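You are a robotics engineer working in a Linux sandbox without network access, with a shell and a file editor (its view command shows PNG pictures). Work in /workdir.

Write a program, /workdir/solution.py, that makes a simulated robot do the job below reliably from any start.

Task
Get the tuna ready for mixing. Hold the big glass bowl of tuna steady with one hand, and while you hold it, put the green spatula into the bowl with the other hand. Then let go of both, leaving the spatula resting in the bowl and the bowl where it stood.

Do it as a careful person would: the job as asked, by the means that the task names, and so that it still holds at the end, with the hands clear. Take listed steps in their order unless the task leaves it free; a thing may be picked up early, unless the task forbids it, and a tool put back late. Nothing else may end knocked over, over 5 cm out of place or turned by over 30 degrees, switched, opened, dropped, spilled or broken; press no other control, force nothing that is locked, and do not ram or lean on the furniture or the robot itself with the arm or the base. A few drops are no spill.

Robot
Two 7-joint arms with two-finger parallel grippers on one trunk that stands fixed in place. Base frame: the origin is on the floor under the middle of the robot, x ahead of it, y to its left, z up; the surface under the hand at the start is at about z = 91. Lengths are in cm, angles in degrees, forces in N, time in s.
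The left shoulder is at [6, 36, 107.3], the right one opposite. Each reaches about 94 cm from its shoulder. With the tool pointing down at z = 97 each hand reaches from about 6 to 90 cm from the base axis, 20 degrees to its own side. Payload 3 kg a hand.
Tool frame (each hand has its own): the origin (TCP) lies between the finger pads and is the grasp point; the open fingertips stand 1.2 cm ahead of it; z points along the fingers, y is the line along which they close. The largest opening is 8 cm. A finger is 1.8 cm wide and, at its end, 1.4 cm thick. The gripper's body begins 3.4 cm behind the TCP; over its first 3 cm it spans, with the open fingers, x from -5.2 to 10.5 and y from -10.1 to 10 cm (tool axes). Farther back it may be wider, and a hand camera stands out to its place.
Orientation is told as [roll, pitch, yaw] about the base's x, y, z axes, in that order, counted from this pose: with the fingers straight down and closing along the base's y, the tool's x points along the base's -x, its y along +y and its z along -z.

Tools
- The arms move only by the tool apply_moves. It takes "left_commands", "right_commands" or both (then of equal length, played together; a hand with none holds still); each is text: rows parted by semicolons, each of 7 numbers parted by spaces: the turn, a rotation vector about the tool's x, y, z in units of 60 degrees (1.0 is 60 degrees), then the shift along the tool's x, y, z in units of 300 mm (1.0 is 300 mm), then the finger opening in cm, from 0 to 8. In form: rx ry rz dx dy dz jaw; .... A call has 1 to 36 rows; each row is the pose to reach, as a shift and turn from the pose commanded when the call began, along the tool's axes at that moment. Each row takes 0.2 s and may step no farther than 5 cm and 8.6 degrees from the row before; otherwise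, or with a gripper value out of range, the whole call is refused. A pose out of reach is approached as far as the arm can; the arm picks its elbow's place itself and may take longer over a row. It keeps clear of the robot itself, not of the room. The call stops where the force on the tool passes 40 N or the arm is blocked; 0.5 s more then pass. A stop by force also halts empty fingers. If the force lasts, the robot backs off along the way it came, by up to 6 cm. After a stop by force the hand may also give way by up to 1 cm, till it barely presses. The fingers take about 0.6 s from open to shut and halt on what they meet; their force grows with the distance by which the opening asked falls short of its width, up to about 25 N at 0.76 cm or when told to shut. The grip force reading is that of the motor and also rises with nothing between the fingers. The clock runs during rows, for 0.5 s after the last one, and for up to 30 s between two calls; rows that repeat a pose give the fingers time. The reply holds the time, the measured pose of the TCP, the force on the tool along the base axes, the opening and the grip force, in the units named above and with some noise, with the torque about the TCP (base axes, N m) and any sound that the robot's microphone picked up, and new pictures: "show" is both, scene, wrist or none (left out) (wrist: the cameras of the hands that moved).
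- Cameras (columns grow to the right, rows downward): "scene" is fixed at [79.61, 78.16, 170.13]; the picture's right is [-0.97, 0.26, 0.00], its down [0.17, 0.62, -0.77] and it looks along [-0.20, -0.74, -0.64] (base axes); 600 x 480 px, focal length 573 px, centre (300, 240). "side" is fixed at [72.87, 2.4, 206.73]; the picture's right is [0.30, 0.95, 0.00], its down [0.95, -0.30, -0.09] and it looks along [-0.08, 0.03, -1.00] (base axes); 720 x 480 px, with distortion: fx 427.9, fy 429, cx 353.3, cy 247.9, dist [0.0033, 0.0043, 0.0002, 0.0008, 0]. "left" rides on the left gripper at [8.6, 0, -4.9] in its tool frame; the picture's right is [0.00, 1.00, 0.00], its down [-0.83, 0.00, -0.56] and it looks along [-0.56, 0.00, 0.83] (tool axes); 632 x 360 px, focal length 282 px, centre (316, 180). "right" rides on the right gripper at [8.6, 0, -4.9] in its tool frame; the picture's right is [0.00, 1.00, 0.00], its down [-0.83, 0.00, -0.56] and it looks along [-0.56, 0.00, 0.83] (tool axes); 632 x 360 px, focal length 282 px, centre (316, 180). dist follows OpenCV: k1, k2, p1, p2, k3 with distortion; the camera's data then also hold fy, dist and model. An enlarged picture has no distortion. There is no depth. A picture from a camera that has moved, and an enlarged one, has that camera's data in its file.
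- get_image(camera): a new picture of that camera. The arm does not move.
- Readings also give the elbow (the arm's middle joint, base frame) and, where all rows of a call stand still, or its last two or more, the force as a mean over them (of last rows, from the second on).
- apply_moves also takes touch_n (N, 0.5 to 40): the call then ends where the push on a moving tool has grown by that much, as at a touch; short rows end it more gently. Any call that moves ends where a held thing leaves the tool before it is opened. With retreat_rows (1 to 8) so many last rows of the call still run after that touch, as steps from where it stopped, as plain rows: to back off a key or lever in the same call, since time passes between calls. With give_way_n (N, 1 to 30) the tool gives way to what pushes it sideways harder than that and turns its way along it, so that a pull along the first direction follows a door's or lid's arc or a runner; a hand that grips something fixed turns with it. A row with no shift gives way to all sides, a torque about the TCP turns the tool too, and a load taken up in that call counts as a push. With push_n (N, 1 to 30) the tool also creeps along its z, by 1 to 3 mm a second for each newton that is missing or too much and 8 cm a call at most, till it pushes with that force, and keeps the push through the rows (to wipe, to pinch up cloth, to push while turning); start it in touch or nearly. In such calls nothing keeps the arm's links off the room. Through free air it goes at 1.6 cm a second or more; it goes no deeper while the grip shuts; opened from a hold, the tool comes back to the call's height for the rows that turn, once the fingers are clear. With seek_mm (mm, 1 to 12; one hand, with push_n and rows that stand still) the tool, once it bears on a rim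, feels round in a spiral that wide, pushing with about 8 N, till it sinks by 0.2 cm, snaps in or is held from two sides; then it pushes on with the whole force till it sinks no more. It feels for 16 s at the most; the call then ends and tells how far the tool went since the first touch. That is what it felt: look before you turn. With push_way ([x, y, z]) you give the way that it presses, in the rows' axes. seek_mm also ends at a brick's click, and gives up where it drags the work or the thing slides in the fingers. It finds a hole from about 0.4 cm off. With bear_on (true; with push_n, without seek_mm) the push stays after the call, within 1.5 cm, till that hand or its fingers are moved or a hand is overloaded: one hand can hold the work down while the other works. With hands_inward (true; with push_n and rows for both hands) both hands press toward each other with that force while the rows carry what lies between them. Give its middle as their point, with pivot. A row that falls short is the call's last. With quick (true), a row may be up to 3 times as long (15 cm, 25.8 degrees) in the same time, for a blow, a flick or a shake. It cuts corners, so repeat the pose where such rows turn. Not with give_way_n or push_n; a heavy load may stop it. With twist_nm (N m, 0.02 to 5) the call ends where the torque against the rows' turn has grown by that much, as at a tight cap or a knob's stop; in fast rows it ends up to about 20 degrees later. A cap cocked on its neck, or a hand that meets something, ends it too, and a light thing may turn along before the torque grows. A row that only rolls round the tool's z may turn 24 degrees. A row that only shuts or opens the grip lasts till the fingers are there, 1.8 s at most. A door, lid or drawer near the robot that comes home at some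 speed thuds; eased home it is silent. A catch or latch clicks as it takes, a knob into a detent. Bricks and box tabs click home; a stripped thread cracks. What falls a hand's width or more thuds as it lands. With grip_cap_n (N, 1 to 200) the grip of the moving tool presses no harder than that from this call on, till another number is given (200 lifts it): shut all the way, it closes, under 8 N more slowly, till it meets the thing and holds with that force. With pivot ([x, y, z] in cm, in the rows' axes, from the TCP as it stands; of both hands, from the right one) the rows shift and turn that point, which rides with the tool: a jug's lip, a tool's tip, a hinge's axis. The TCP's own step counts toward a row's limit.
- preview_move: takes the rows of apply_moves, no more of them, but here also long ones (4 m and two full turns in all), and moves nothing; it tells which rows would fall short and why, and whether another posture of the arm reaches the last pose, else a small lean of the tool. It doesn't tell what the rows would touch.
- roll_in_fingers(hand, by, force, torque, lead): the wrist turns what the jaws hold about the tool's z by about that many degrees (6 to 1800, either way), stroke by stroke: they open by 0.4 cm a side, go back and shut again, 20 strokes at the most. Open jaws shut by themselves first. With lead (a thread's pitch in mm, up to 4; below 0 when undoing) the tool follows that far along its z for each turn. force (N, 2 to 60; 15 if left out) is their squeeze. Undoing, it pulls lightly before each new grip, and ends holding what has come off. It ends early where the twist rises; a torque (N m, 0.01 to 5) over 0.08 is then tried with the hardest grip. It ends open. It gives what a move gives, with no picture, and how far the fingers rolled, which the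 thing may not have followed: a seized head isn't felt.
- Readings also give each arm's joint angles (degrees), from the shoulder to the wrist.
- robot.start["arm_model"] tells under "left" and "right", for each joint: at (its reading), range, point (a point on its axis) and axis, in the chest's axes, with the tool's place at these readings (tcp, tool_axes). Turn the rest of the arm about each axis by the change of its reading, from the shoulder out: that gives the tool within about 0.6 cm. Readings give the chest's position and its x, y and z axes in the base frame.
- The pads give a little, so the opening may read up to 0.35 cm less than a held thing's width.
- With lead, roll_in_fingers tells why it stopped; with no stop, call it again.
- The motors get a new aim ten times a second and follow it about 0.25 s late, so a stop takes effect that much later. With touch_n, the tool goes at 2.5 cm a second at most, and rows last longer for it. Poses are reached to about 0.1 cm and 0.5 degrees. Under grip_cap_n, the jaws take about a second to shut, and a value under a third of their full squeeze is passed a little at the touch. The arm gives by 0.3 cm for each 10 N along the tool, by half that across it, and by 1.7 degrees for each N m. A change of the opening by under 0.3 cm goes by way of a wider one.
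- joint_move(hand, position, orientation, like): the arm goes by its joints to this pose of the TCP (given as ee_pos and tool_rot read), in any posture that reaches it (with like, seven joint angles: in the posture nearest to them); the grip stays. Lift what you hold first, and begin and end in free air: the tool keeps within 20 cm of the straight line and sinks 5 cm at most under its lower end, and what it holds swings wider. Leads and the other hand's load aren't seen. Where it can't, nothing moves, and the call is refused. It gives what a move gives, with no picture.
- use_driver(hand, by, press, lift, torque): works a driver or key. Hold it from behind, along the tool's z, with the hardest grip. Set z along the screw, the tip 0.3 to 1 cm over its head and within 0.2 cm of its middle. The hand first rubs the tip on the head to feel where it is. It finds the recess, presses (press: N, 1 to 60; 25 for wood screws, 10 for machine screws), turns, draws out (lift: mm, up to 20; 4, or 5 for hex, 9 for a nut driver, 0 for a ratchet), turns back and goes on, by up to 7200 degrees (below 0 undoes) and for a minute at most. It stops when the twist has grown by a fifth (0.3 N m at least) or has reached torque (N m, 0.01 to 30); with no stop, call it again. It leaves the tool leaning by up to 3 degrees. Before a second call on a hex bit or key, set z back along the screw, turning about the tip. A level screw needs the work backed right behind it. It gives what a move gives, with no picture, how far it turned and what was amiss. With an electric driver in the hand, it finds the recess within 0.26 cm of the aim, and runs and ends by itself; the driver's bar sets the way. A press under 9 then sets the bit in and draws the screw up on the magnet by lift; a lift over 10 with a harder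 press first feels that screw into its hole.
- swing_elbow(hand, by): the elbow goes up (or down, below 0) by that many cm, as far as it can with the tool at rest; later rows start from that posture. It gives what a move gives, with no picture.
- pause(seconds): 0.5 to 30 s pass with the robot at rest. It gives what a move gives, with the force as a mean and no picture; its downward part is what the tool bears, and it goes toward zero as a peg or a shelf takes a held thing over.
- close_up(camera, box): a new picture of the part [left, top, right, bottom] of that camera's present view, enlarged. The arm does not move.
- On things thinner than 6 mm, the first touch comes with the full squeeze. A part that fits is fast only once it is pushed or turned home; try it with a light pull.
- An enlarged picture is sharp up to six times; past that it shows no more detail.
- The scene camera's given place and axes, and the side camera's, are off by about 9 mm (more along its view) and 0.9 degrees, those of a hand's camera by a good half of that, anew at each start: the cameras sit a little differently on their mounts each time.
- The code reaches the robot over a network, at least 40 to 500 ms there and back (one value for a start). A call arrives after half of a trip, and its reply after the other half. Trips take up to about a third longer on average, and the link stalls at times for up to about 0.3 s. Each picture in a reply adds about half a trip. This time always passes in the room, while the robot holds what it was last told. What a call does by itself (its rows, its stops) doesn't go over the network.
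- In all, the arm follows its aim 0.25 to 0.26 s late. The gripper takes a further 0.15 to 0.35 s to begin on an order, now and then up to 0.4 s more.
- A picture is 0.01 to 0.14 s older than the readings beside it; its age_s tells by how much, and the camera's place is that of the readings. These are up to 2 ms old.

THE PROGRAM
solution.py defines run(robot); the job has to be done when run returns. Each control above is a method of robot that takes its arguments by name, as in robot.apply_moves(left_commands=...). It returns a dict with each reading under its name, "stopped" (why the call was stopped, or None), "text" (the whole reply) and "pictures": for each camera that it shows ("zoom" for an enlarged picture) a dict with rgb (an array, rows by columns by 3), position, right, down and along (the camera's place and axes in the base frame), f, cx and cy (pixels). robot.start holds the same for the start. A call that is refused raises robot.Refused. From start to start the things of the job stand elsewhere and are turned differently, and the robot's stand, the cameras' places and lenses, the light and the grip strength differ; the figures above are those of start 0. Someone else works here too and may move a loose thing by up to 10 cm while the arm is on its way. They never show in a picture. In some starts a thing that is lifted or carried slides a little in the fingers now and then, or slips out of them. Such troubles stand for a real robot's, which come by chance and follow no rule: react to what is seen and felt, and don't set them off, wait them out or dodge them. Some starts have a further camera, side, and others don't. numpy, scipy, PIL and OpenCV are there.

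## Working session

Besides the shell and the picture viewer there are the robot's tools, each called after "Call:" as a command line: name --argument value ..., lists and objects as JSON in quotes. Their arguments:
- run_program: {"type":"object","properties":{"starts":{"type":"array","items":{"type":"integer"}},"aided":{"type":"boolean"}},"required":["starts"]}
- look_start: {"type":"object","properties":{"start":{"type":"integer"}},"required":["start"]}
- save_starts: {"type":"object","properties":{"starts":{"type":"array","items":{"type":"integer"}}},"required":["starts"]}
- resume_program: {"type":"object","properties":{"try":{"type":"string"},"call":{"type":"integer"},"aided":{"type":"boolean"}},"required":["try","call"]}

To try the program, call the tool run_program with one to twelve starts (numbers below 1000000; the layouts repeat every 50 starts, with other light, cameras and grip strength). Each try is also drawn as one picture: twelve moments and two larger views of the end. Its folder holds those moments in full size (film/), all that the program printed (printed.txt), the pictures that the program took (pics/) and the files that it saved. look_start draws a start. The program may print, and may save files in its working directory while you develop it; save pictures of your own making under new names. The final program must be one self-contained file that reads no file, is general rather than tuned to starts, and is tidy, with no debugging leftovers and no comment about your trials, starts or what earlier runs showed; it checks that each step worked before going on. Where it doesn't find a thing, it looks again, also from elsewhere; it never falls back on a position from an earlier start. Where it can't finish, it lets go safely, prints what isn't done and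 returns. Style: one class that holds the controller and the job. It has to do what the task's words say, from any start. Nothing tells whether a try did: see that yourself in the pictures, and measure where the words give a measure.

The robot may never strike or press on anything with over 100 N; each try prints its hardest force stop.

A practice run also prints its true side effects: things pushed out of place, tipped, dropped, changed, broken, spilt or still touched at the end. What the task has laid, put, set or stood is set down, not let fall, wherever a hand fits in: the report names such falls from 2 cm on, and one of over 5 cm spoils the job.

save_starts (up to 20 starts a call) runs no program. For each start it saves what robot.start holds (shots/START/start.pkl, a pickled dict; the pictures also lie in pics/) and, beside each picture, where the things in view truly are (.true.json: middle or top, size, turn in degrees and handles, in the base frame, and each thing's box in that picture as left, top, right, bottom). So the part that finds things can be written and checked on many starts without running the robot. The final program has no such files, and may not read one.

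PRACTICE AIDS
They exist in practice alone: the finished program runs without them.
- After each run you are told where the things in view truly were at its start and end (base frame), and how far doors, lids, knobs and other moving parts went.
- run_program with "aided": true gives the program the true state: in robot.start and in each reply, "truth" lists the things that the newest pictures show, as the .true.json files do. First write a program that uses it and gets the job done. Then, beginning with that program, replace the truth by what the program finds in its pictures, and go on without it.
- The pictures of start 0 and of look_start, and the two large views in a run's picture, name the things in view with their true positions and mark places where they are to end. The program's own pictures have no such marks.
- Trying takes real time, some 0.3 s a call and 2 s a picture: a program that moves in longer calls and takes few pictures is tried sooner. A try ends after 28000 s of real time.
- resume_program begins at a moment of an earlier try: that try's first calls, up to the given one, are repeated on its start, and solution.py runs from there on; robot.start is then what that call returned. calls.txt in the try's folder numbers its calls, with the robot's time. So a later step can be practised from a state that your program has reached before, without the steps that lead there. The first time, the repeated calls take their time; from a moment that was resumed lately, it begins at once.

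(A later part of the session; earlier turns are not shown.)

```bash
cd /workdir/dev; cat part1.py
```

```text
"""Hold the bowl of tuna with one hand and lay the spatula in it with the other.

Lengths are in cm and angles in degrees. A pose is a 4 x 4 matrix in the base
frame. A hand's pose has its origin at the TCP, z up the wrist and x away from
the hand's camera, so that no rotation means fingers straight down. The
spatula's pose has its origin in its middle and x toward the blade. The bowl is
told by the x and y of its centre.
"""
import itertools
from types import SimpleNamespace

import cv2
import numpy as np
from scipy.spatial.transform import Rotation

# The robot.
HANDS = ("left", "right")
OTHER = {"left": "right", "right": "left"}
SIDE = {"left": 1, "right": -1}
SHOULDER = {hand: np.array([6.0, 36.0 * SIDE[hand], 107.3]) for hand in HANDS}
TOOL_AXES = np.diag([-1.0, 1.0, -1.0])
# Gripper body, camera and wrist as balls in the hand's frame: x, y, z, radius.
HAND_BALLS = np.array(
    [(0, y, 5.8, 3.0) for y in (-7.6, -4, 0, 4, 7.6)]
    + [(0, -7.6, 8.6, 2.8), (0, 7.6, 8.6, 2.8), (3.5, 0, 5.2, 2.2), (-9.3, 0, 5.9, 2.1),
       (-5.5, 0, 8.5, 1.3), (0, 0, 12, 4.8), (0, 0, 17, 5), (0, 0, 23, 5.5), (0, 0, 28, 5)])
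OPEN_FINGERTIPS = np.array([(0, -3.7, -0.3), (0, 3.7, -0.3)])

# The counter and the bowl.
COUNTER = 91.0
WORKSPACE = np.array([(20.0, -80.0), (120.0, 80.0)])
SEARCH_PLACES = ((80, 0), (50, 20), (50, -20), (60, 50), (60, -50))
MAP_STEP = 0.25
RIM_RADIUS = 12.1
RIM_TOP = COUNTER + 10.6
WALL_SLOPE = 14.0
RIM_SHOWS = 1.1         # least score of a rim that is really there

# The spatula, as a flat core with a rounded edge: at distances from its middle, the
# core's half width and the edge's radius.
HALF_LENGTH = 13.95
HALF_THICKNESS = 0.55
STATIONS, CORE, EDGE = np.array([
    (-13.35, 0.13, 0.57), (-13.2, 0.37, 0.58), (-13.0, 0.49, 0.59), (-9.0, 0.7, 0.42),
    (-5.8, 0.68, 0.38), (0.0, 0.45, 0.35), (3.55, 0.51, 0.34), (4.6, 1.1, 0.3),
    (5.5, 2.3, 0.16), (6.8, 2.55, 0.15), (13.1, 2.52, 0.15), (13.5, 1.85, 0.15)]).T
CORNERS = np.c_[np.r_[STATIONS, STATIONS[::-1]], np.r_[CORE, -CORE[::-1]], np.zeros(2 * len(CORE))]
CORNER_RADII = np.r_[EDGE, EDGE[::-1]]
INNER_POINTS = np.array([
    (x, y, 0.0)
    for x in np.linspace(-13.3, 13.2, 46)
    for half in [np.interp(x, STATIONS, CORE + EDGE) - 0.45]
    for y in np.linspace(-half, half, int(2.9 * half) + 2)])
AGREES = 0.86           # least share of the green outlines that a right pose explains

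# Grips on the spatula, with what they cost: the distance from the blade's tip (farther
# back, the blade's weight turns it more easily in the fingers), and the hand's tilt
# toward the handle's end (which brings the camera near it) with its turn about itself.
GRIP_PLACES = {20.3: 0, 23.6: 7, 16: 0, 12: 1}
GRIP_TILTS = {(10, 0): 0, (0, 0): 0.6, (20, 0): 2, (-15, 0): 2.5,
              (20, 180): 0.6, (30, 180): 1.4, (5, 180): 1.4, (-15, 180): 3.5}
DETOUR_COST = 20        # of a grip that serves only to lay the spatula aside
SNAG_COST = 2           # of a grip, for each time it didn't work out
BUMP_COST = 10          # of a grip, for each time a hand met something at its place
DROOPS = (0, -9, 9, 20, 35, 50)     # turns in the fingers that are looked for

FINGERS_TO_RIM = (1.0, 2.2, 3.4)    # how far outside the rim the fingers may let the handle go
DEPTH = (16.5, 19.5)    # least and best length of spatula inside the rim
CARRY_HEIGHT = 13.0     # over the counter, to pass above all that stands on it
CARRY_ROOM = 2.0        # least room round hand and spatula on the way
OPEN = 6.0              # finger openings: on the way in, and what they read on the two things
RIM_WIDTH = (0.25, 1.3)
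HANDLE_WIDTH = (0.6, 2.7)
ATTEMPTS = 16


# ---------------------------------------------------------------- geometry

def pose(x=0.0, y=0.0, z=0.0, yaw=0.0, pitch=0.0, roll=0.0):
    matrix = np.eye(4)
    matrix[:3, :3] = Rotation.from_euler("ZYX", [yaw, pitch, roll], degrees=True).as_matrix()
    matrix[:3, 3] = x, y, z
    return matrix


def angles(matrix):
    """Yaw, pitch and roll of a pose."""
    return Rotation.from_matrix(matrix[:3, :3]).as_euler("ZYX", degrees=True)


def raised(matrix, height):
    return pose(z=height) @ matrix


def carried(matrix, points):
    """Points given in the frame of a pose (or of many poses), in the base frame."""
    return points @ np.swapaxes(matrix[..., :3, :3], -1, -2) + matrix[..., None, :3, 3]


def along(matrix, *distances):
    """Points on a pose's x axis."""
    return carried(matrix, np.outer(distances, [1, 0, 0]))


def difference(a, b):
    """Distance and angle between two poses."""
    turn = Rotation.from_matrix(a[:3, :3].T @ b[:3, :3]).magnitude()
    return np.linalg.norm(a[:3, 3] - b[:3, 3]), np.degrees(turn)


def wrapped(angle):
    return (angle + 180) % 360 - 180


def lack(value, wanted):
    return np.maximum(0, wanted - value)


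def robust_fit(residuals, spread, scales, noise, start):
    """Gauss-Newton fit of values expected within `spread` of zero.

    Residuals beyond each of `scales` in turn lose their weight. Values with no
    spread stay at zero.
    """
    spread = np.asarray(spread, float)
    free = spread > 0
    x = np.array(start, float)
    for scale in scales:
        error = residuals(x)
        slopes = np.stack([(residuals(x + 0.01 * step) - error) / 0.01
                           for step in np.eye(len(x))[free]], axis=1)
        weight = (noise * (1 + (error / scale) ** 2)) ** -2.0
        prior = spread[free] ** -2.0
        x[free] -= np.linalg.solve(slopes.T @ (slopes * weight[:, None]) + np.diag(prior),
                                   slopes.T @ (weight * error) + prior * x[free])
    squares = residuals(x) ** 2
    cost = (squares / (1 + squares / scales[-1] ** 2)).sum() / noise ** 2 + ((x[free] / spread[free]) ** 2).sum()
    return SimpleNamespace(values=x, cost=cost)


# ---------------------------------------------------------------- pictures

def opened(mask):
    """A mask without its single pixels and threads."""
    mask = mask.astype(np.uint8)
    return cv2.morphologyEx(mask, cv2.MORPH_OPEN, np.ones((2, 2), np.uint8), anchor=(0, 0)) & mask


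def make_view(camera, picture):
    """An undistorted, white-balanced picture with its camera and colour masks."""
    focal = np.array([picture["f"], picture.get("fy", picture["f"])], float)
    centre = np.array([picture["cx"], picture["cy"]], float) - 0.5
    rgb = np.ascontiguousarray(picture["rgb"])
    if picture.get("dist") is not None:
        lens = np.array([[focal[0], 0, centre[0]], [0, focal[1], centre[1]], [0, 0, 1]])
        rgb = cv2.undistort(rgb, lens, np.asarray(picture["dist"], float))
    given = np.eye(4)
    given[:3] = np.array([picture[key] for key in ("right", "down", "along", "position")]).T

    pixels = rgb[::3, ::3].reshape(-1, 3).astype(float) + 1
    duller = np.ptp(pixels, axis=1) / pixels.max(axis=1)
    grey = np.median(pixels[duller <= np.percentile(duller, 70)], axis=0)
    rgb = cv2.GaussianBlur((rgb * (150 / grey)).astype(np.float32), (0, 0), 0.5)
    hue, saturation, value = cv2.split(cv2.cvtColor(rgb, cv2.COLOR_RGB2HSV))
    green = (hue > 84) & (hue < 120) & (saturation > 0.3) & (value > 45)
    glare = (hue > 84) & (hue < 135) & (saturation > 0.13) & (value > 150)
    patches = cv2.connectedComponents(opened(green | glare))[1]
    green = (np.isin(patches, patches[opened(green) > 0]) & (patches > 0)).astype(np.uint8)
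    outlines = [line[:, 0].astype(float) for line in
                cv2.findContours(green, cv2.RETR_EXTERNAL, cv2.CHAIN_APPROX_NONE)[0]
                if cv2.contourArea(line) > 25]
    green = cv2.fillPoly(np.zeros_like(green), [line.astype(np.int32) for line in outlines], 1)
    size = np.array(rgb.shape[1::-1])
    outlines = [line[((line > 1) & (line < size - 2)).all(axis=1)] for line in outlines]
    inside, outside = (cv2.distanceTransform(mask, cv2.DIST_L2, 5) for mask in (green, 1 - green))
    tuna = (hue > 10) & (hue < 36) & (saturation > 0.27) & (saturation < 0.66) & (value > 75)
    return SimpleNamespace(
        camera=camera, given=given, pose=given, focal=focal, centre=centre,
        size=size, grey=rgb.mean(axis=2), tuna=tuna.astype(np.float32),
        outlines=[line for line in outlines if len(line) > 8], to_green=np.minimum(outside, 1e3) - inside)


def project(view, points):
    """Pixels and depths of points."""
    local = (points - view.pose[:3, 3]) @ view.pose[:3, :3]
    depth = np.maximum(local[..., 2], 0.5)
    return view.centre + view.focal * local[..., :2] / depth[..., None], depth


def on_level(view, pixels, height, camera_pose=None):
    """Where the rays through pixels meet a level plane."""
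    matrix = view.pose if camera_pose is None else camera_pose
    rays = np.insert((pixels - view.centre) / view.focal, 2, 1.0, axis=-1) @ matrix[:3, :3].T
    return matrix[:3, 3] + rays * ((height - matrix[2, 3]) / np.minimum(rays[..., 2:], -1e-3))


def sample(view, image, points):
    """Values of an image at a 2-D array of points, and which of them are in the picture."""
    pixels, depth = project(view, points)
    seen = ((pixels > 1) & (pixels < view.size - 2)).all(axis=-1) & (depth > 1)
    pixels = np.where(seen[..., None], pixels, 0).astype(np.float32)
    return cv2.remap(image, pixels, None, cv2.INTER_LINEAR) * seen, seen


def level_grid(height, step):
    """Points that cover the arms' workspace at one height."""
    x, y = np.meshgrid(*(np.arange(*ends, step) for ends in WORKSPACE.T), indexing="ij")
    return np.stack([x, y, np.full_like(x, height)], axis=-1)


def counter_pattern(view):
    """The counter's speckles as this view would show them from straight above."""
    grid = level_grid(COUNTER, MAP_STEP)
    flat, seen = sample(view, view.grey, grid)
    rays = view.pose[:3, 3] - grid
    seen &= rays[..., 2] > 0.35 * np.linalg.norm(rays, axis=-1)
    seen = cv2.erode(seen.astype(np.uint8), np.ones((9, 9), np.uint8)) > 0
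    speckles = (cv2.GaussianBlur(flat, (0, 0), 1) - cv2.GaussianBlur(flat, (0, 0), 4)) * seen
    return SimpleNamespace(speckles=speckles, seen=seen, pixels=project(view, grid)[0])


def match_patterns(a, b, half=14, search=18):
    """Pixel pairs (rows of four numbers) at which two patterns show the same spot."""
    wide = half + search
    pairs = []
    for i, j in itertools.product(*(range(wide, size - wide, 20) for size in a.seen.shape)):
        patch = np.s_[i - half:i + half + 1, j - half:j + half + 1]
        if not (a.seen[patch].all() and b.seen[patch].all()) or a.speckles[patch].std() < 3:
            continue
        score = cv2.matchTemplate(b.speckles[i - wide:i + wide + 1, j - wide:j + wide + 1],
                                  a.speckles[patch], cv2.TM_CCOEFF_NORMED)
        k, m = np.unravel_index(score.argmax(), score.shape)
        if score[k, m] < 0.65 or min(k, m) == 0 or max(k, m) == 2 * search:
            continue
        down, across = ((line[2] - line[0]) / (2 * (2 * line[1] - line[0] - line[2]) + 1e-9)
                        for line in (score[k - 1:k + 2, m], score[k, m - 1:m + 2]))
        row, column = i + k - search, j + m - search
        here = b.pixels[row, column]
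        there = (here + down * (b.pixels[row + 1, column] - here)
                 + across * (b.pixels[row, column + 1] - here))
        pairs.append([*a.pixels[i, j], *there])
    return np.array(pairs).reshape(-1, 4)


def fit_mounts(mounts, matches):
    """Corrections of the cameras' poses that make all views agree on the counter."""
    cameras = list(mounts)

    def disagreement(values):
        fix = {camera: pose(*row) for camera, row in zip(cameras, values.reshape(-1, 6))}
        return np.concatenate([
            (on_level(a, pairs[:, :2], COUNTER, a.given @ fix[a.camera])
             - on_level(b, pairs[:, 2:], COUNTER, b.given @ fix[b.camera]))[:, :2].ravel()
            for a, b, pairs in matches])

    spread = np.repeat([0.33 if camera in HANDS else 0.65 for camera in cameras], 6)
    fit = robust_fit(disagreement, spread, (2, 1, 0.5, 0.25, 0.15, 0.1, 0.1), 0.2,
                     np.concatenate(list(mounts.values())))
    return dict(zip(cameras, fit.values.reshape(-1, 6)))


def counter_map(views, spatula):
    """Maps of the distance to the things on the counter, and to the end of its bare part.

    The counter is bare where two views show the same speckles, or the spatula.
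    """
    patterns = [counter_pattern(view) for view in views]
    bare, compared = np.zeros((2, *patterns[0].seen.shape), bool)
    for a, b in itertools.combinations(patterns, 2):
        both, first, second = (cv2.blur(x.speckles * y.speckles, (13, 13))
                               for x, y in ((a, b), (a, a), (b, b)))
        compared |= a.seen & b.seen
        bare |= a.seen & b.seen & (both > 0.7 * np.sqrt((first + 4) * (second + 4)))
    grid = level_grid(COUNTER, MAP_STEP)
    for centre in carried(spatula, INNER_POINTS[::6]):
        bare |= np.linalg.norm(grid - centre, axis=-1) < 3
    bare = cv2.medianBlur(bare.astype(np.uint8), 11) > 0
    past_edge = np.cumsum(bare, axis=0) * MAP_STEP > 12
    things = compared & past_edge & ~bare
    to_things, to_end = (MAP_STEP * cv2.distanceTransform(free.astype(np.uint8), cv2.DIST_L2, 5)
                         for free in (~things, bare))
    return SimpleNamespace(to_things=to_things, to_end=to_end)


def read_map(values, points):
    cells = np.clip((points[..., :2] - WORKSPACE[0]) / MAP_STEP, 0, np.array(values.shape) - 1).astype(int)
    return values[cells[..., 0], cells[..., 1]]


# ---------------------------------------------------------------- finding the bowl

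def rim_scores(views, centres):
    """For each centre, how dark a line the views show along the rim's bead there."""
    around = np.linspace(0, 2 * np.pi, 120, endpoint=False)
    outward = np.stack([np.cos(around), np.sin(around), 0 * around], axis=-1)
    bead = np.insert(centres, 2, RIM_TOP - 0.3, axis=1)[:, None] + (RIM_RADIUS + 0.03) * outward
    total, count = np.zeros(len(centres)), np.zeros(len(centres))
    for view in views:
        across = np.cross(np.cross([0, 0, 1], outward), bead.mean(axis=0) - view.pose[:3, 3])
        across /= np.linalg.norm(across, axis=-1, keepdims=True)
        values, seen = zip(*(sample(view, view.grey, bead + offset * across)
                             for offset in (-0.5, -0.14, 0.14, 0.5)))
        ridge = 1 - (values[1] + values[2] + 20) / (values[0] + values[3] + 20)
        seen = np.all(seen, axis=0)
        total += (np.clip(ridge, -0.5, 1) * seen).sum(axis=1)
        count += seen.sum(axis=1)
    return total / np.sqrt(np.maximum(count, 60))


def fit_bowl(views, guess, within):
    """The centre near a guess at which the rim shows best, and how well it shows."""
    centre = np.asarray(guess, float)
    for extent, step in ((within, 0.25), (0.3, 0.06)):
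        shifts = np.arange(-extent, extent + 1e-6, step)
        centres = centre + np.array(list(itertools.product(shifts, shifts)))
        scores = rim_scores(views, centres)
        centre = centres[scores.argmax()]
    return centre, scores.max()


def search_bowl(views):
    """The centre of the clearest rim round a heap of tuna, or None."""
    grid = level_grid(COUNTER + 4, 0.5)
    heap = sum(sample(view, view.tuna, grid)[0] for view in views)
    heap = cv2.blur(heap, (23, 23))
    fits = []
    for _ in range(3):
        peak = np.unravel_index(heap.argmax(), heap.shape)
        if heap[peak] < 0.3:
            break
        fits.append(fit_bowl(views, grid[peak][:2], 4.5))
        heap[np.linalg.norm(grid - grid[peak], axis=-1) < 14] = 0
    centre, score = max(fits, key=lambda fit: fit[1], default=(None, 0))
    return centre if score > RIM_SHOWS else None


# ---------------------------------------------------------------- finding the spatula

def outline_misfit(view, spatula, pixels):
    """How far (cm) the rays through green outline pixels pass outside the spatula's edge."""
    camera = np.linalg.inv(spatula) @ view.pose
    eye = camera[:3, 3]
    rays = np.insert((pixels - view.centre) / view.focal, 2, 1.0, axis=1) @ camera[:3, :3].T
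    rays /= np.linalg.norm(rays, axis=1, keepdims=True)
    starts, edges = CORNERS - eye, np.roll(CORNERS, -1, axis=0) - CORNERS
    ahead = rays @ edges.T
    shares = np.clip((ahead * (rays @ starts.T) - (starts * edges).sum(axis=1))
                     / ((edges ** 2).sum(axis=1) - ahead ** 2 + 1e-9), 0, 1)
    nearest = starts + shares[..., None] * edges
    depths = (nearest * rays[:, None]).sum(axis=-1)
    gaps = np.linalg.norm(nearest - depths[..., None] * rays[:, None], axis=-1)
    half_pixel = 0.5 * depths / view.focal[0]
    radii = CORNER_RADII + shares * (np.roll(CORNER_RADII, -1) - CORNER_RADII) - half_pixel
    hits = eye - rays * (eye[2] / (rays[:, 2:] + 1e-12))
    inside = abs(hits[:, 1]) < np.interp(hits[:, 0], STATIONS, CORE, 0, 0)
    return np.where(inside, -(gaps + radii).min(axis=1), (gaps - radii).min(axis=1))


def cover_misfit(view, spatula):
    """How far (cm) each of the spatula's inner points lies from the green."""
    centres, depth = project(view, carried(spatula, INNER_POINTS))
    nearest = np.clip(centres, 0, view.size - 1.001)
    column, row = nearest.astype(int).T
    right, down = (nearest % 1).T
    image = view.to_green
    distance = ((1 - down) * ((1 - right) * image[row, column] + right * image[row, column + 1])
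                + down * ((1 - right) * image[row + 1, column] + right * image[row + 1, column + 1]))
    distance += np.linalg.norm(centres - nearest, axis=-1)
    return np.maximum(0, distance * depth / view.focal[0] + 0.2)


def thinned(pixels, count):
    return pixels[::len(pixels) // count + 1]


def fit_spatula(views, guess, spread, about=0.0, turns=((0, 0, 0),)):
    """The pose near a guess that best explains the green in the views.

    `spread` gives the play in x, y, z, yaw, pitch and roll of the point `about` on the
    guess's axis, and the fit begins at each of `turns`. The result tells how much of
    the green it explains (`agreed`), how much of the spatula shows (`shown`), in how
    many views, and all of that in one (`support`).
    """
    used = []
    for view in views:
        near = [line for line in view.outlines
                if outline_misfit(view, guess, thinned(line, 30)).min() < 3]
        if near:
            used.append((view, thinned(np.vstack(near), 100)))
    if not used:
        return SimpleNamespace(pose=guess, agreed=0.0, shown=0.0, views=0, support=0.0)
    blur = np.concatenate([
        np.full(len(pixels), 0.05 + 0.004 * np.linalg.norm(carried(guess, CORNERS) - view.pose[:3, 3], axis=1).min())
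        for view, pixels in used])

    def moved(change):
        return guess @ pose(about) @ pose(*change) @ pose(-about)

    def misfit(change):
        # An outline inside the edge may be that of something in front, so it counts little.
        errors = np.concatenate([outline_misfit(view, moved(change), pixels) for view, pixels in used]) / blur
        return np.where(errors < 0, 2 * np.tanh(errors / 2), errors)

    scales = [np.maximum(scale / blur, 1.5) for scale in (2, 1.5, 1, 0.7, 0.5, 0.35, 0.25, 0.15, 0.1, 0.1)]
    fits = [robust_fit(misfit, spread, scales, 3, (0, 0, 0, *turn)) for turn in turns]
    found = moved(min(fits, key=lambda fit: fit.cost).values)
    explained = np.array([(outline_misfit(view, found, pixels) < 0.45).mean() for view, pixels in used])
    covered = np.array([cover_misfit(view, found) < 0.4 for view, _ in used])
    shares = covered.mean(axis=1)
    return SimpleNamespace(pose=found, agreed=explained @ shares / max(shares.sum(), 1e-9),
                           shown=covered[explained > 0.8].any(axis=0).mean(),
                           views=int(((explained > 0.8) & (shares > 0.5)).sum()),
                           support=explained ** 2 @ shares)


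def spatula_guesses(views):
    """Level poses that put the spatula along a green patch, likeliest first."""
    guesses = []
    for view in views:
        for line, height in itertools.product(sorted(view.outlines, key=len)[-3:], (0, 5, 10)):
            z = COUNTER + HALF_THICKNESS + height
            if view.pose[2, 3] < z + 2:
                continue
            points = on_level(view, line, z)[:, :2]
            middle = points.mean(axis=0)
            axis = np.linalg.svd(points - middle, full_matrices=False)[2][0]
            for way in (axis, -axis):
                extent = (points - middle) @ way
                if 5 < np.ptp(extent) < 45:
                    heading = np.degrees(np.arctan2(way[1], way[0]))
                    guesses += [pose(*(middle + shift * way), z, heading) for shift in
                                (extent.max() - HALF_LENGTH, extent.min() + HALF_LENGTH)]

    def likelihood(guess):
        return sum(
            np.exp(-cover_misfit(view, guess)).mean()
            * max(np.exp(-abs(outline_misfit(view, guess, thinned(line, 40)))).mean()
                  for line in view.outlines)
            for view in views if view.outlines)

    return sorted(guesses, key=likelihood, reverse=True)


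def laid_flat(spatula):
    return pose(*spatula[:2, 3], COUNTER + HALF_THICKNESS, angles(spatula)[0])


def lies_flat(spatula):
    return along(spatula, -13.5, 13.5)[:, 2].max() < COUNTER + 2.2


def search_spatula(views):
    """The spatula's pose, on the counter or on something, if two views agree on it; or None."""
    for guess in spatula_guesses(views)[:6]:
        rough = fit_spatula(views, guess, (5, 5, 3, 20, 15, 8))
        fits = []
        if rough.views < 2 or lies_flat(rough.pose):
            fits += [fit_spatula(views, laid_flat(guess if rough.views < 2 else rough.pose),
                                 (5, 5, 0, 20, 0, 0))]
        if rough.views and not lies_flat(rough.pose):
            fits += [fit_spatula(views, rough.pose @ pose(roll=roll), (3, 3, 3, 10, 10, 30))
                     for roll in (0, 60, 120)]
        best = max(fits, key=lambda fit: fit.support)
        if best.agreed > AGREES and best.shown > 0.7 and best.views > 1:
            return best.pose
    return None
```

```bash
cd /workdir/dev; sed -n 1,400p part2.py
```

```text
# ---------------------------------------------------------------- what the arms can do

def wrist(hand, poses):
    """Where the forearm ends."""
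    up = poses[..., :3, 2]
    flange = poses[..., :3, 3] + 21 * up
    outward = flange - SHOULDER[hand]
    outward = outward - up * (outward * up).sum(axis=-1, keepdims=True)
    return flange - 8.8 * outward / np.linalg.norm(outward, axis=-1, keepdims=True)


def reach_margin(hand, poses):
    """How far the arm is from being stretched out or folded up."""
    distance = np.linalg.norm(wrist(hand, poses) - SHOULDER[hand], axis=-1)
    return np.minimum(71.9 - distance, distance - 22)


def easy_yaw(hand, poses):
    """The yaw at which the last joint would be in the middle of its range."""
    way = poses[..., :3, 3] - SHOULDER[hand]
    return np.degrees(np.arctan2(way[..., 1], way[..., 0])) - 45 * SIDE[hand]


def twist(hand, poses):
    """How far the last joint is from the middle of its range, which ends at 164."""
    return wrapped(np.degrees(np.arctan2(poses[..., 1, 0], poses[..., 0, 0])) - easy_yaw(hand, poses))


def within_reach(hand, target):
    """The pose, shifted toward or away from the shoulder as far as the arm needs."""
    way = (target[:3, 3] - SHOULDER[hand]) * [1, 1, 0]
    way /= np.linalg.norm(way)
    options = np.array([pose(*(way * shift)) @ target for shift in sorted(range(-40, 20), key=abs)])
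    return options[np.argmax(reach_margin(hand, options) > 2.5)]


def park_pose(hand):
    return pose(36, 56 * SIDE[hand], COUNTER + 35, -35 * SIDE[hand])


def arm_balls(hand, poses):
    """Centres and radii of balls that cover hand and forearm."""
    end = wrist(hand, poses)
    way = SHOULDER[hand] + [0, 0, 30] - end
    forearm = np.stack([end + way * length for length in (0, 8, 16, 24, 32)], axis=-2)
    return (np.concatenate([carried(poses, HAND_BALLS[:, :3]), forearm], axis=-2),
            np.r_[HAND_BALLS[:, 3], 7.5, 6.5, 6.5, 6.5, 6.5])


def spatula_balls(poses):
    """Centres and radii of a few balls that cover the spatula."""
    places = np.linspace(-12.5, 11.5, 9)
    return along(poses, *places), np.interp(places, STATIONS, CORE + EDGE) + 0.35


def gap(a, b):
    """The least distance between two sets of balls."""
    distance = np.linalg.norm(a[0][..., :, None, :] - b[0][..., None, :, :], axis=-1)
    return (distance - a[1][:, None] - b[1]).min(axis=(-1, -2))


def bowl_gap(bowl, balls):
    """The least distance between balls and the bowl's wall."""
    centres, radii = balls
    level = np.minimum(centres[..., 2], RIM_TOP - 0.3)
    wall = RIM_RADIUS - 0.05 * (RIM_TOP - level) ** 2
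    outside = np.linalg.norm(centres[..., :2] - bowl, axis=-1) - wall
    return (np.hypot(outside, centres[..., 2] - level) - 0.35 - radii).min(axis=-1)


def column_gap(balls):
    """The least distance between balls and the columns that bear the shoulders."""
    centres, radii = balls
    return np.min([np.linalg.norm(centres[..., :2] - SHOULDER[hand][:2], axis=-1) - radii - 10
                   for hand in HANDS], axis=(0, -1))


def way_between(hand, start, goal, shares, start_yaw=None, about=(0, 0, 0), turn_shares=None):
    """Poses at shares of the way from start to goal.

    The point `about` of the hand goes straight, and the hand turns the way round
    that its last joint allows.
    """
    first, last = angles(start), angles(goal)
    first[0] = easy_yaw(hand, start) + twist(hand, start) if start_yaw is None else start_yaw
    short_way = first[0] + wrapped(last[0] - first[0])
    stays_near = abs(short_way - first[0]) < 30 and abs(short_way - easy_yaw(hand, goal)) < 200
    last[0] = short_way if stays_near else easy_yaw(hand, goal) + twist(hand, goal)
    turn_shares = shares if turn_shares is None else turn_shares
    poses = np.tile(np.eye(4), (len(shares), 1, 1))
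    poses[:, :3, :3] = Rotation.from_euler(
        "ZYX", first + np.outer(turn_shares, last - first), degrees=True).as_matrix()
    about = np.asarray(about, float)
    here, there = (matrix[:3, :3] @ about + matrix[:3, 3] for matrix in (start, goal))
    poses[:, :3, 3] = here + np.outer(shares, there - here) - poses[:, :3, :3] @ about
    return poses


# ---------------------------------------------------------------- places

def hold_pose(bowl, around, flip, lean):
    """A hand that pinches the rim, `around` degrees round the bowl."""
    return (pose(*bowl, RIM_TOP - 0.6, around + 90) @ pose(y=0.1 - RIM_RADIUS, roll=WALL_SLOPE)
            @ pose(yaw=flip, pitch=lean))


def grip_pose(at, tilt, flip):
    """A hand in the spatula's frame, its fingertips just over the spatula's underside."""
    fingertips = 1.2 * np.cos(np.radians(tilt)) + 0.9 * abs(np.sin(np.radians(tilt)))
    return pose(HALF_LENGTH - at, 0, fingertips + 0.06 - HALF_THICKNESS, 0, -tilt) @ pose(yaw=flip)


def rest_pose(bowl, around, slope, depth):
    """The spatula with its handle on the rim, `around` degrees round the bowl."""
    return (pose(*bowl, RIM_TOP, around + 180) @ pose(x=-RIM_RADIUS, pitch=slope)
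            @ pose(x=depth - HALF_LENGTH, z=HALF_THICKNESS))


def bowl_outlook(hand, hold):
    return within_reach(hand, hold @ pose(x=-2, z=15))


def spatula_outlook(hand, taking):
    return within_reach(hand, pose(*taking[:2, 3], taking[2, 3] + 20, angles(taking)[0]))


def outlook_on(hand, place):
    """A hand high over the counter, with this place in the middle of its camera's picture."""
    place = np.clip(place, (45, -60), (90, 60))
    way = place - SHOULDER[hand][:2]
    return within_reach(hand, pose(*place, COUNTER + 35, np.degrees(np.arctan2(way[1], way[0]))) @ pose(x=-12))


def upright(spatula):
    return pose(*spatula[:3, 3], *angles(spatula)[:2])


def over_bowl(bowl, spatula):
    """Whether an end of the spatula reaches well in over the rim."""
    ends = along(spatula, -12, -6, 0, 6, 12)
    return not lies_flat(spatula) and np.linalg.norm(ends[:, :2] - bowl, axis=1).min() < RIM_RADIUS - 3


def rests_in_bowl(bowl, spatula):
    """Whether the blade lies down in the bowl, with the spatula's weight well inside the rim."""
    blade, middle = along(spatula, 10, 0)
    return (np.linalg.norm(blade[:2] - bowl) < 8.5 and blade[2] < RIM_TOP - 2
            and np.linalg.norm(middle[:2] - bowl) < RIM_RADIUS - 1 and middle[2] > COUNTER + 4)


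def before_bowl(bowl, spatula):
    """The spatula drawn back along itself till its blade is outside the rim, and well above it."""
    way = spatula[:2, 0] / np.linalg.norm(spatula[:2, 0])
    tip = spatula[:2, 3] + HALF_LENGTH * spatula[:2, 0]
    return raised(spatula @ pose(x=-max(0, (tip - bowl) @ way + RIM_RADIUS + 2)), 7)


def beside_bowl(bowl, spatulas):
    """Spatula poses, shifted away from the bowl till no part is over it or under it."""
    centres, radii = spatula_balls(spatulas)
    offsets = centres[..., :2] - bowl
    away = spatulas[..., :2, 3] - bowl
    away = away / np.linalg.norm(away, axis=-1, keepdims=True)
    ahead = (offsets * away[..., None, :]).sum(axis=-1)
    chord = (RIM_RADIUS + 1 + radii) ** 2 - (offsets ** 2).sum(axis=-1) + ahead ** 2
    shift = np.where(chord > 0, lack(ahead, np.sqrt(abs(chord))), 0).max(axis=-1, keepdims=True)
    shifted = spatulas.copy()
    shifted[..., :2, 3] += shift * away
    return shifted


def lift_way(bowl, spatula):
    """The spatula where it lies, just free, and high enough to be carried."""
    lowest = along(spatula, -13.5, 13.5)[:, 2].min()
    if not over_bowl(bowl, spatula):
        free = beside_bowl(bowl, spatula)
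    elif spatula[2, 0] < -0.2:
        return np.array([spatula, raised(spatula, 2.5), before_bowl(bowl, spatula)])
    else:
        free = spatula
    rise = lack(lowest, COUNTER + CARRY_HEIGHT)
    return np.array([spatula, raised(free, min(rise, 2.0)), raised(free, rise)])


def letting_down(grip):
    """Hand poses, in the frame of the spatula lying flat, that let a drooping one down round its tip."""
    droop = max(0, np.degrees(np.arctan2(-grip[0, 2], grip[2, 2])) - 20)
    tipped = np.array([pose(x=HALF_LENGTH, pitch=angle) for angle in np.linspace(droop, 0, 6)])
    poses = tipped @ pose(x=-HALF_LENGTH) @ grip
    poses[:, :3, :3] = poses[0, :3, :3]
    return poses


# ---------------------------------------------------------------- planning

def crowding(gaps):
    """The cost of two hands coming this near each other."""
    return np.where(gaps < 3, np.inf, lack(gaps, 8) / 1.5)


def strain(hand, bowl, poses, wanted_reach, wanted_room):
    """For each pose, the cost of coming near the arm's limits or the bowl; infinite if too near."""
    reach = np.minimum(reach_margin(hand, poses), reach_margin(hand, raised(poses, 3)))
    turn = 160 - abs(twist(hand, poses))
    room = bowl_gap(bowl, arm_balls(hand, poses))
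    cost = lack(reach, wanted_reach) + lack(turn, 25) / 10 + 1.5 * lack(room, wanted_room)
    return np.where((reach > 0.8) & (turn > 0) & (room > 0.4 * wanted_room), cost, np.inf)


def possible(ways, poses, cost):
    keep = np.isfinite(cost)
    return SimpleNamespace(ways=ways[keep], poses=poses[keep], cost=cost[keep])


def hold_options(hand, bowl):
    """Ways for a hand to hold the rim, with their costs."""
    ways = np.array(list(itertools.product(
        SIDE[hand] * np.arange(70, 171, 10), (0, 180), (-20, -10, 0, 10, 20))))
    poses = np.array([hold_pose(bowl, *way) for way in ways])
    return possible(ways, poses, strain(hand, bowl, poses, 4, 1.2) + abs(ways[:, 2]) / 15)


def rest_options(hand, bowl, grip):
    """Ways for a hand with this grip to lay the spatula in the bowl, with their costs."""
    depths = np.unique(np.minimum(HALF_LENGTH - grip[0, 3] - np.array(FINGERS_TO_RIM), DEPTH[1]))
    ways = np.array(list(itertools.product(SIDE[hand] * np.arange(90, 181, 10), (20, 16, 12, 8), depths)))
    poses = np.array([rest_pose(bowl, *way) for way in ways]) @ grip
    cost = strain(hand, bowl, poses, 3, 2) + (20 - ways[:, 1]) / 5 + 1.2 * (DEPTH[1] - ways[:, 2])
    return possible(ways, poses, np.where(ways[:, 2] < DEPTH[0], np.inf, cost))


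def placings(hand, bowl, grip, hold):
    """Ways to lay the spatula in while the other hand holds the bowl; each further one is roomier."""
    rest = rest_options(hand, bowl, grip)
    centres, radii = arm_balls(OTHER[hand], hold.poses)
    gaps = gap((centres[:, None], radii), arm_balls(hand, rest.poses))
    costs = hold.cost[:, None] + rest.cost + crowding(gaps)
    found = []
    while np.isfinite(costs).any():
        i, j = np.unravel_index(costs.argmin(), costs.shape)
        found.append(SimpleNamespace(cost=costs[i, j], hold=hold.ways[i], rest=rest.ways[j]))
        costs[gaps < gaps[i, j] + 2] = np.inf
    return found


def grip_options(bowl, holds):
    """Each grip of the hands opposite `holds`, with what it costs to finish the job with it."""
    options = []
    for holder, at, tilt in itertools.product(holds, GRIP_PLACES, GRIP_TILTS):
        hand, grip = OTHER[holder], grip_pose(at, *tilt)
        costs = [way.cost for way in placings(hand, bowl, grip, holds[holder])]
        options.append(SimpleNamespace(
            name=(hand, at, tilt), hand=hand, grip=grip, direct=bool(costs),
            cost=GRIP_PLACES[at] + GRIP_TILTS[tilt] + min(costs, default=DETOUR_COST)))
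    return sorted(options, key=lambda option: option.cost)


def taking_cost(hand, grip, way, bowl, counter, other_hand):
    """How awkward it is to take or leave the spatula along this way; infinite if impossible."""
    poses = way @ grip
    balls = centres, radii = arm_balls(hand, poses)
    heights = centres[0, :, 2] - radii - COUNTER
    if heights.min() < 0.5:
        return np.inf
    things = (read_map(counter.to_things, centres[0]) < radii + 1) & (heights < CARRY_HEIGHT - 4)
    on_rim = bowl_gap(bowl, (carried(poses[0], OPEN_FINGERTIPS), 0.9)) < 0.3
    others = gap(balls, arm_balls(OTHER[hand], other_hand)).min()
    return strain(hand, bowl, poses, 3, 2.5).max() + crowding(others) + 4 * things.any() + 10 * on_rim


def aside_spots(hand, grip, spatula, bowl, counter, grips):
    """Spots on the bare counter at which one of `grips` takes the spatula well, best first."""
    spots = []
    for x, y, heading in itertools.product(range(40, 71, 6), range(-30, 43, 6), range(0, 360, 30)):
        spot = pose(x, y, COUNTER + HALF_THICKNESS, heading)
        centres, radii = spatula_balls(spot)
        if (np.linalg.norm(centres[:, :2] - bowl, axis=1).min() < RIM_RADIUS + 6
                or (read_map(counter.to_end, centres) < radii + 2).any()):
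            continue
        way = lift_way(bowl, spot)
        cost = taking_cost(hand, grip, way, bowl, counter, park_pose(OTHER[hand]))
        if np.isfinite(cost):
            shift, turn = difference(spatula, spot)
            after = min(option.cost + taking_cost(option.hand, option.grip, way, bowl, counter,
                                                  park_pose(OTHER[option.hand])) for option in grips)
            spots.append((cost + shift / 15 + turn / 90 + min(after, 2 * DETOUR_COST), spot))
    return [spot for _, spot in sorted(spots, key=lambda entry: entry[0])]


def carry_way(hand, grip, start, goal, bowl, other_hand, start_yaw=None):
    """Hand poses that carry the spatula round the bowl between two poses, with most room on the way.

    The spatula turns about its middle: on the way, or else first, midway or last.
    """
    steps = np.linspace(0, 1, 33)
    held = np.linalg.inv(grip)
    other = arm_balls(OTHER[hand], other_hand)
    options = []
    for shares, turn_shares in ((steps, steps), *(
            (np.interp(steps, (0, at / 2, at / 2 + 0.5, 1), (0, at, at, 1)),
             np.clip(2 * steps - at, 0, 1)) for at in (0, 0.5, 1))):
        poses = way_between(hand, start @ grip, goal @ grip, shares, start_yaw, held[:3, 3], turn_shares)
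        if not over_bowl(bowl, start):
            poses[1:-1] = beside_bowl(bowl, poses[1:-1] @ held) @ grip
        load = spatula_balls(poses @ held)
        room = min(gap(other, arm_balls(hand, poses)).min(), gap(other, load).min(),
                   column_gap(load).min(), 2 + 2 * reach_margin(hand, poses).min())
        options.append(SimpleNamespace(poses=poses, room=room))
    return max(options, key=lambda option: min(option.room, 6))


def can_carry(hand, grip, start, bowl):
    """Whether the lifted spatula can be brought before the bowl and laid in with this grip."""
    waiting = (before_bowl(bowl, rest_pose(bowl, *placing.rest))
               for placing in placings(hand, bowl, grip, hold_options(OTHER[hand], bowl)))
    return any(carry_way(hand, grip, start, goal, bowl, park_pose(OTHER[hand])).room > CARRY_ROOM
               for goal in waiting)


def way_out(hand, start, other_hand):
    """A pose high over the start that the hand gets to with most room from the other arm."""
    other = arm_balls(OTHER[hand], other_hand)
    goals = [within_reach(hand, pose(x, y * SIDE[hand], COUNTER + 25 - start[2, 3]) @ start)
             for x, y in ((0, 0), (0, 10), (-7, 7), (-10, 0), (7, 7))]
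    return max(goals, key=lambda goal: np.minimum(
        gap(other, arm_balls(hand, way_between(hand, start, goal, np.linspace(0, 1, 7)))), 15).sum())


# ---------------------------------------------------------------- the job

class TunaJob:
    """Controls the robot. A step that finds it hasn't worked raises RuntimeError."""

    def __init__(self, robot):
        self.robot = robot
        self.readings = dict(robot.start)
        self.jaws = {hand: 8.0 for hand in HANDS}
        self.mounts = {camera: np.zeros(6) for camera in robot.start["pictures"]}
        self.fixed_cameras = [camera for camera in self.mounts if camera not in HANDS]
        self.patterns = []
        self.matches = []
        self.bowl = None
        self.spatula = None     # where it lay when last seen out of the hand
        self.counter = None
        self.holder = None      # the hand on the bowl
        self.carrier = None     # the hand that has the spatula, and its pose in the spatula's frame
        self.grip = None
        self.grip_name = None
        self.grip_uses = 0      # how often the present grip was taken to the bowl
        self.snags = []         # names of the grips that didn't work out
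        self.bumps = []         # x and y of where a hand met something on its way
        self.set_down = False   # whether the spatula was set down in the held bowl

    # ---- the job's steps

    def run(self):
        views = self.learn([make_view(*entry) for entry in self.robot.start["pictures"].items()])
        for _ in range(ATTEMPTS):
            try:
                self.attempt(views)
                print("Done: the spatula rests in the bowl and both hands are clear.")
                return
            except (RuntimeError, self.robot.Refused) as trouble:
                print(f"Looking again: {trouble}")
            views = None
        self.give_up()

    def attempt(self, views):
        """Goes on to the end from whatever state things are in."""
        self.free_hands()
        self.survey(views or self.look())
        if not (self.set_down and rests_in_bowl(self.bowl, self.spatula)):
            self.set_down = False
            if self.carrier or not rests_in_bowl(self.bowl, self.spatula):
                self.release_bowl()
            if not self.carrier:
                self.pick_up(self.choose_grip())
            if not self.holder:
                self.get_ready()
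            self.put_in_bowl()
        self.release_bowl()
        self.survey(self.look())
        if not rests_in_bowl(self.bowl, self.spatula):
            raise RuntimeError("the spatula doesn't lie well in the bowl")

    def choose_grip(self):
        """The best grip that an arm can get to; the bowl stays held if that leaves one."""
        spatula = upright(self.spatula)
        way = lift_way(self.bowl, spatula)
        if self.holder:
            way = way[:2]
            hold = possible(np.zeros((1, 3)), self.pose(self.holder)[None], np.zeros(1))
            options = [option for option in grip_options(self.bowl, {self.holder: hold}) if option.direct]
        else:
            options = grip_options(self.bowl, {hand: hold_options(hand, self.bowl) for hand in HANDS})
        for option in options:
            other = self.pose(self.holder) if self.holder else park_pose(OTHER[option.hand])
```

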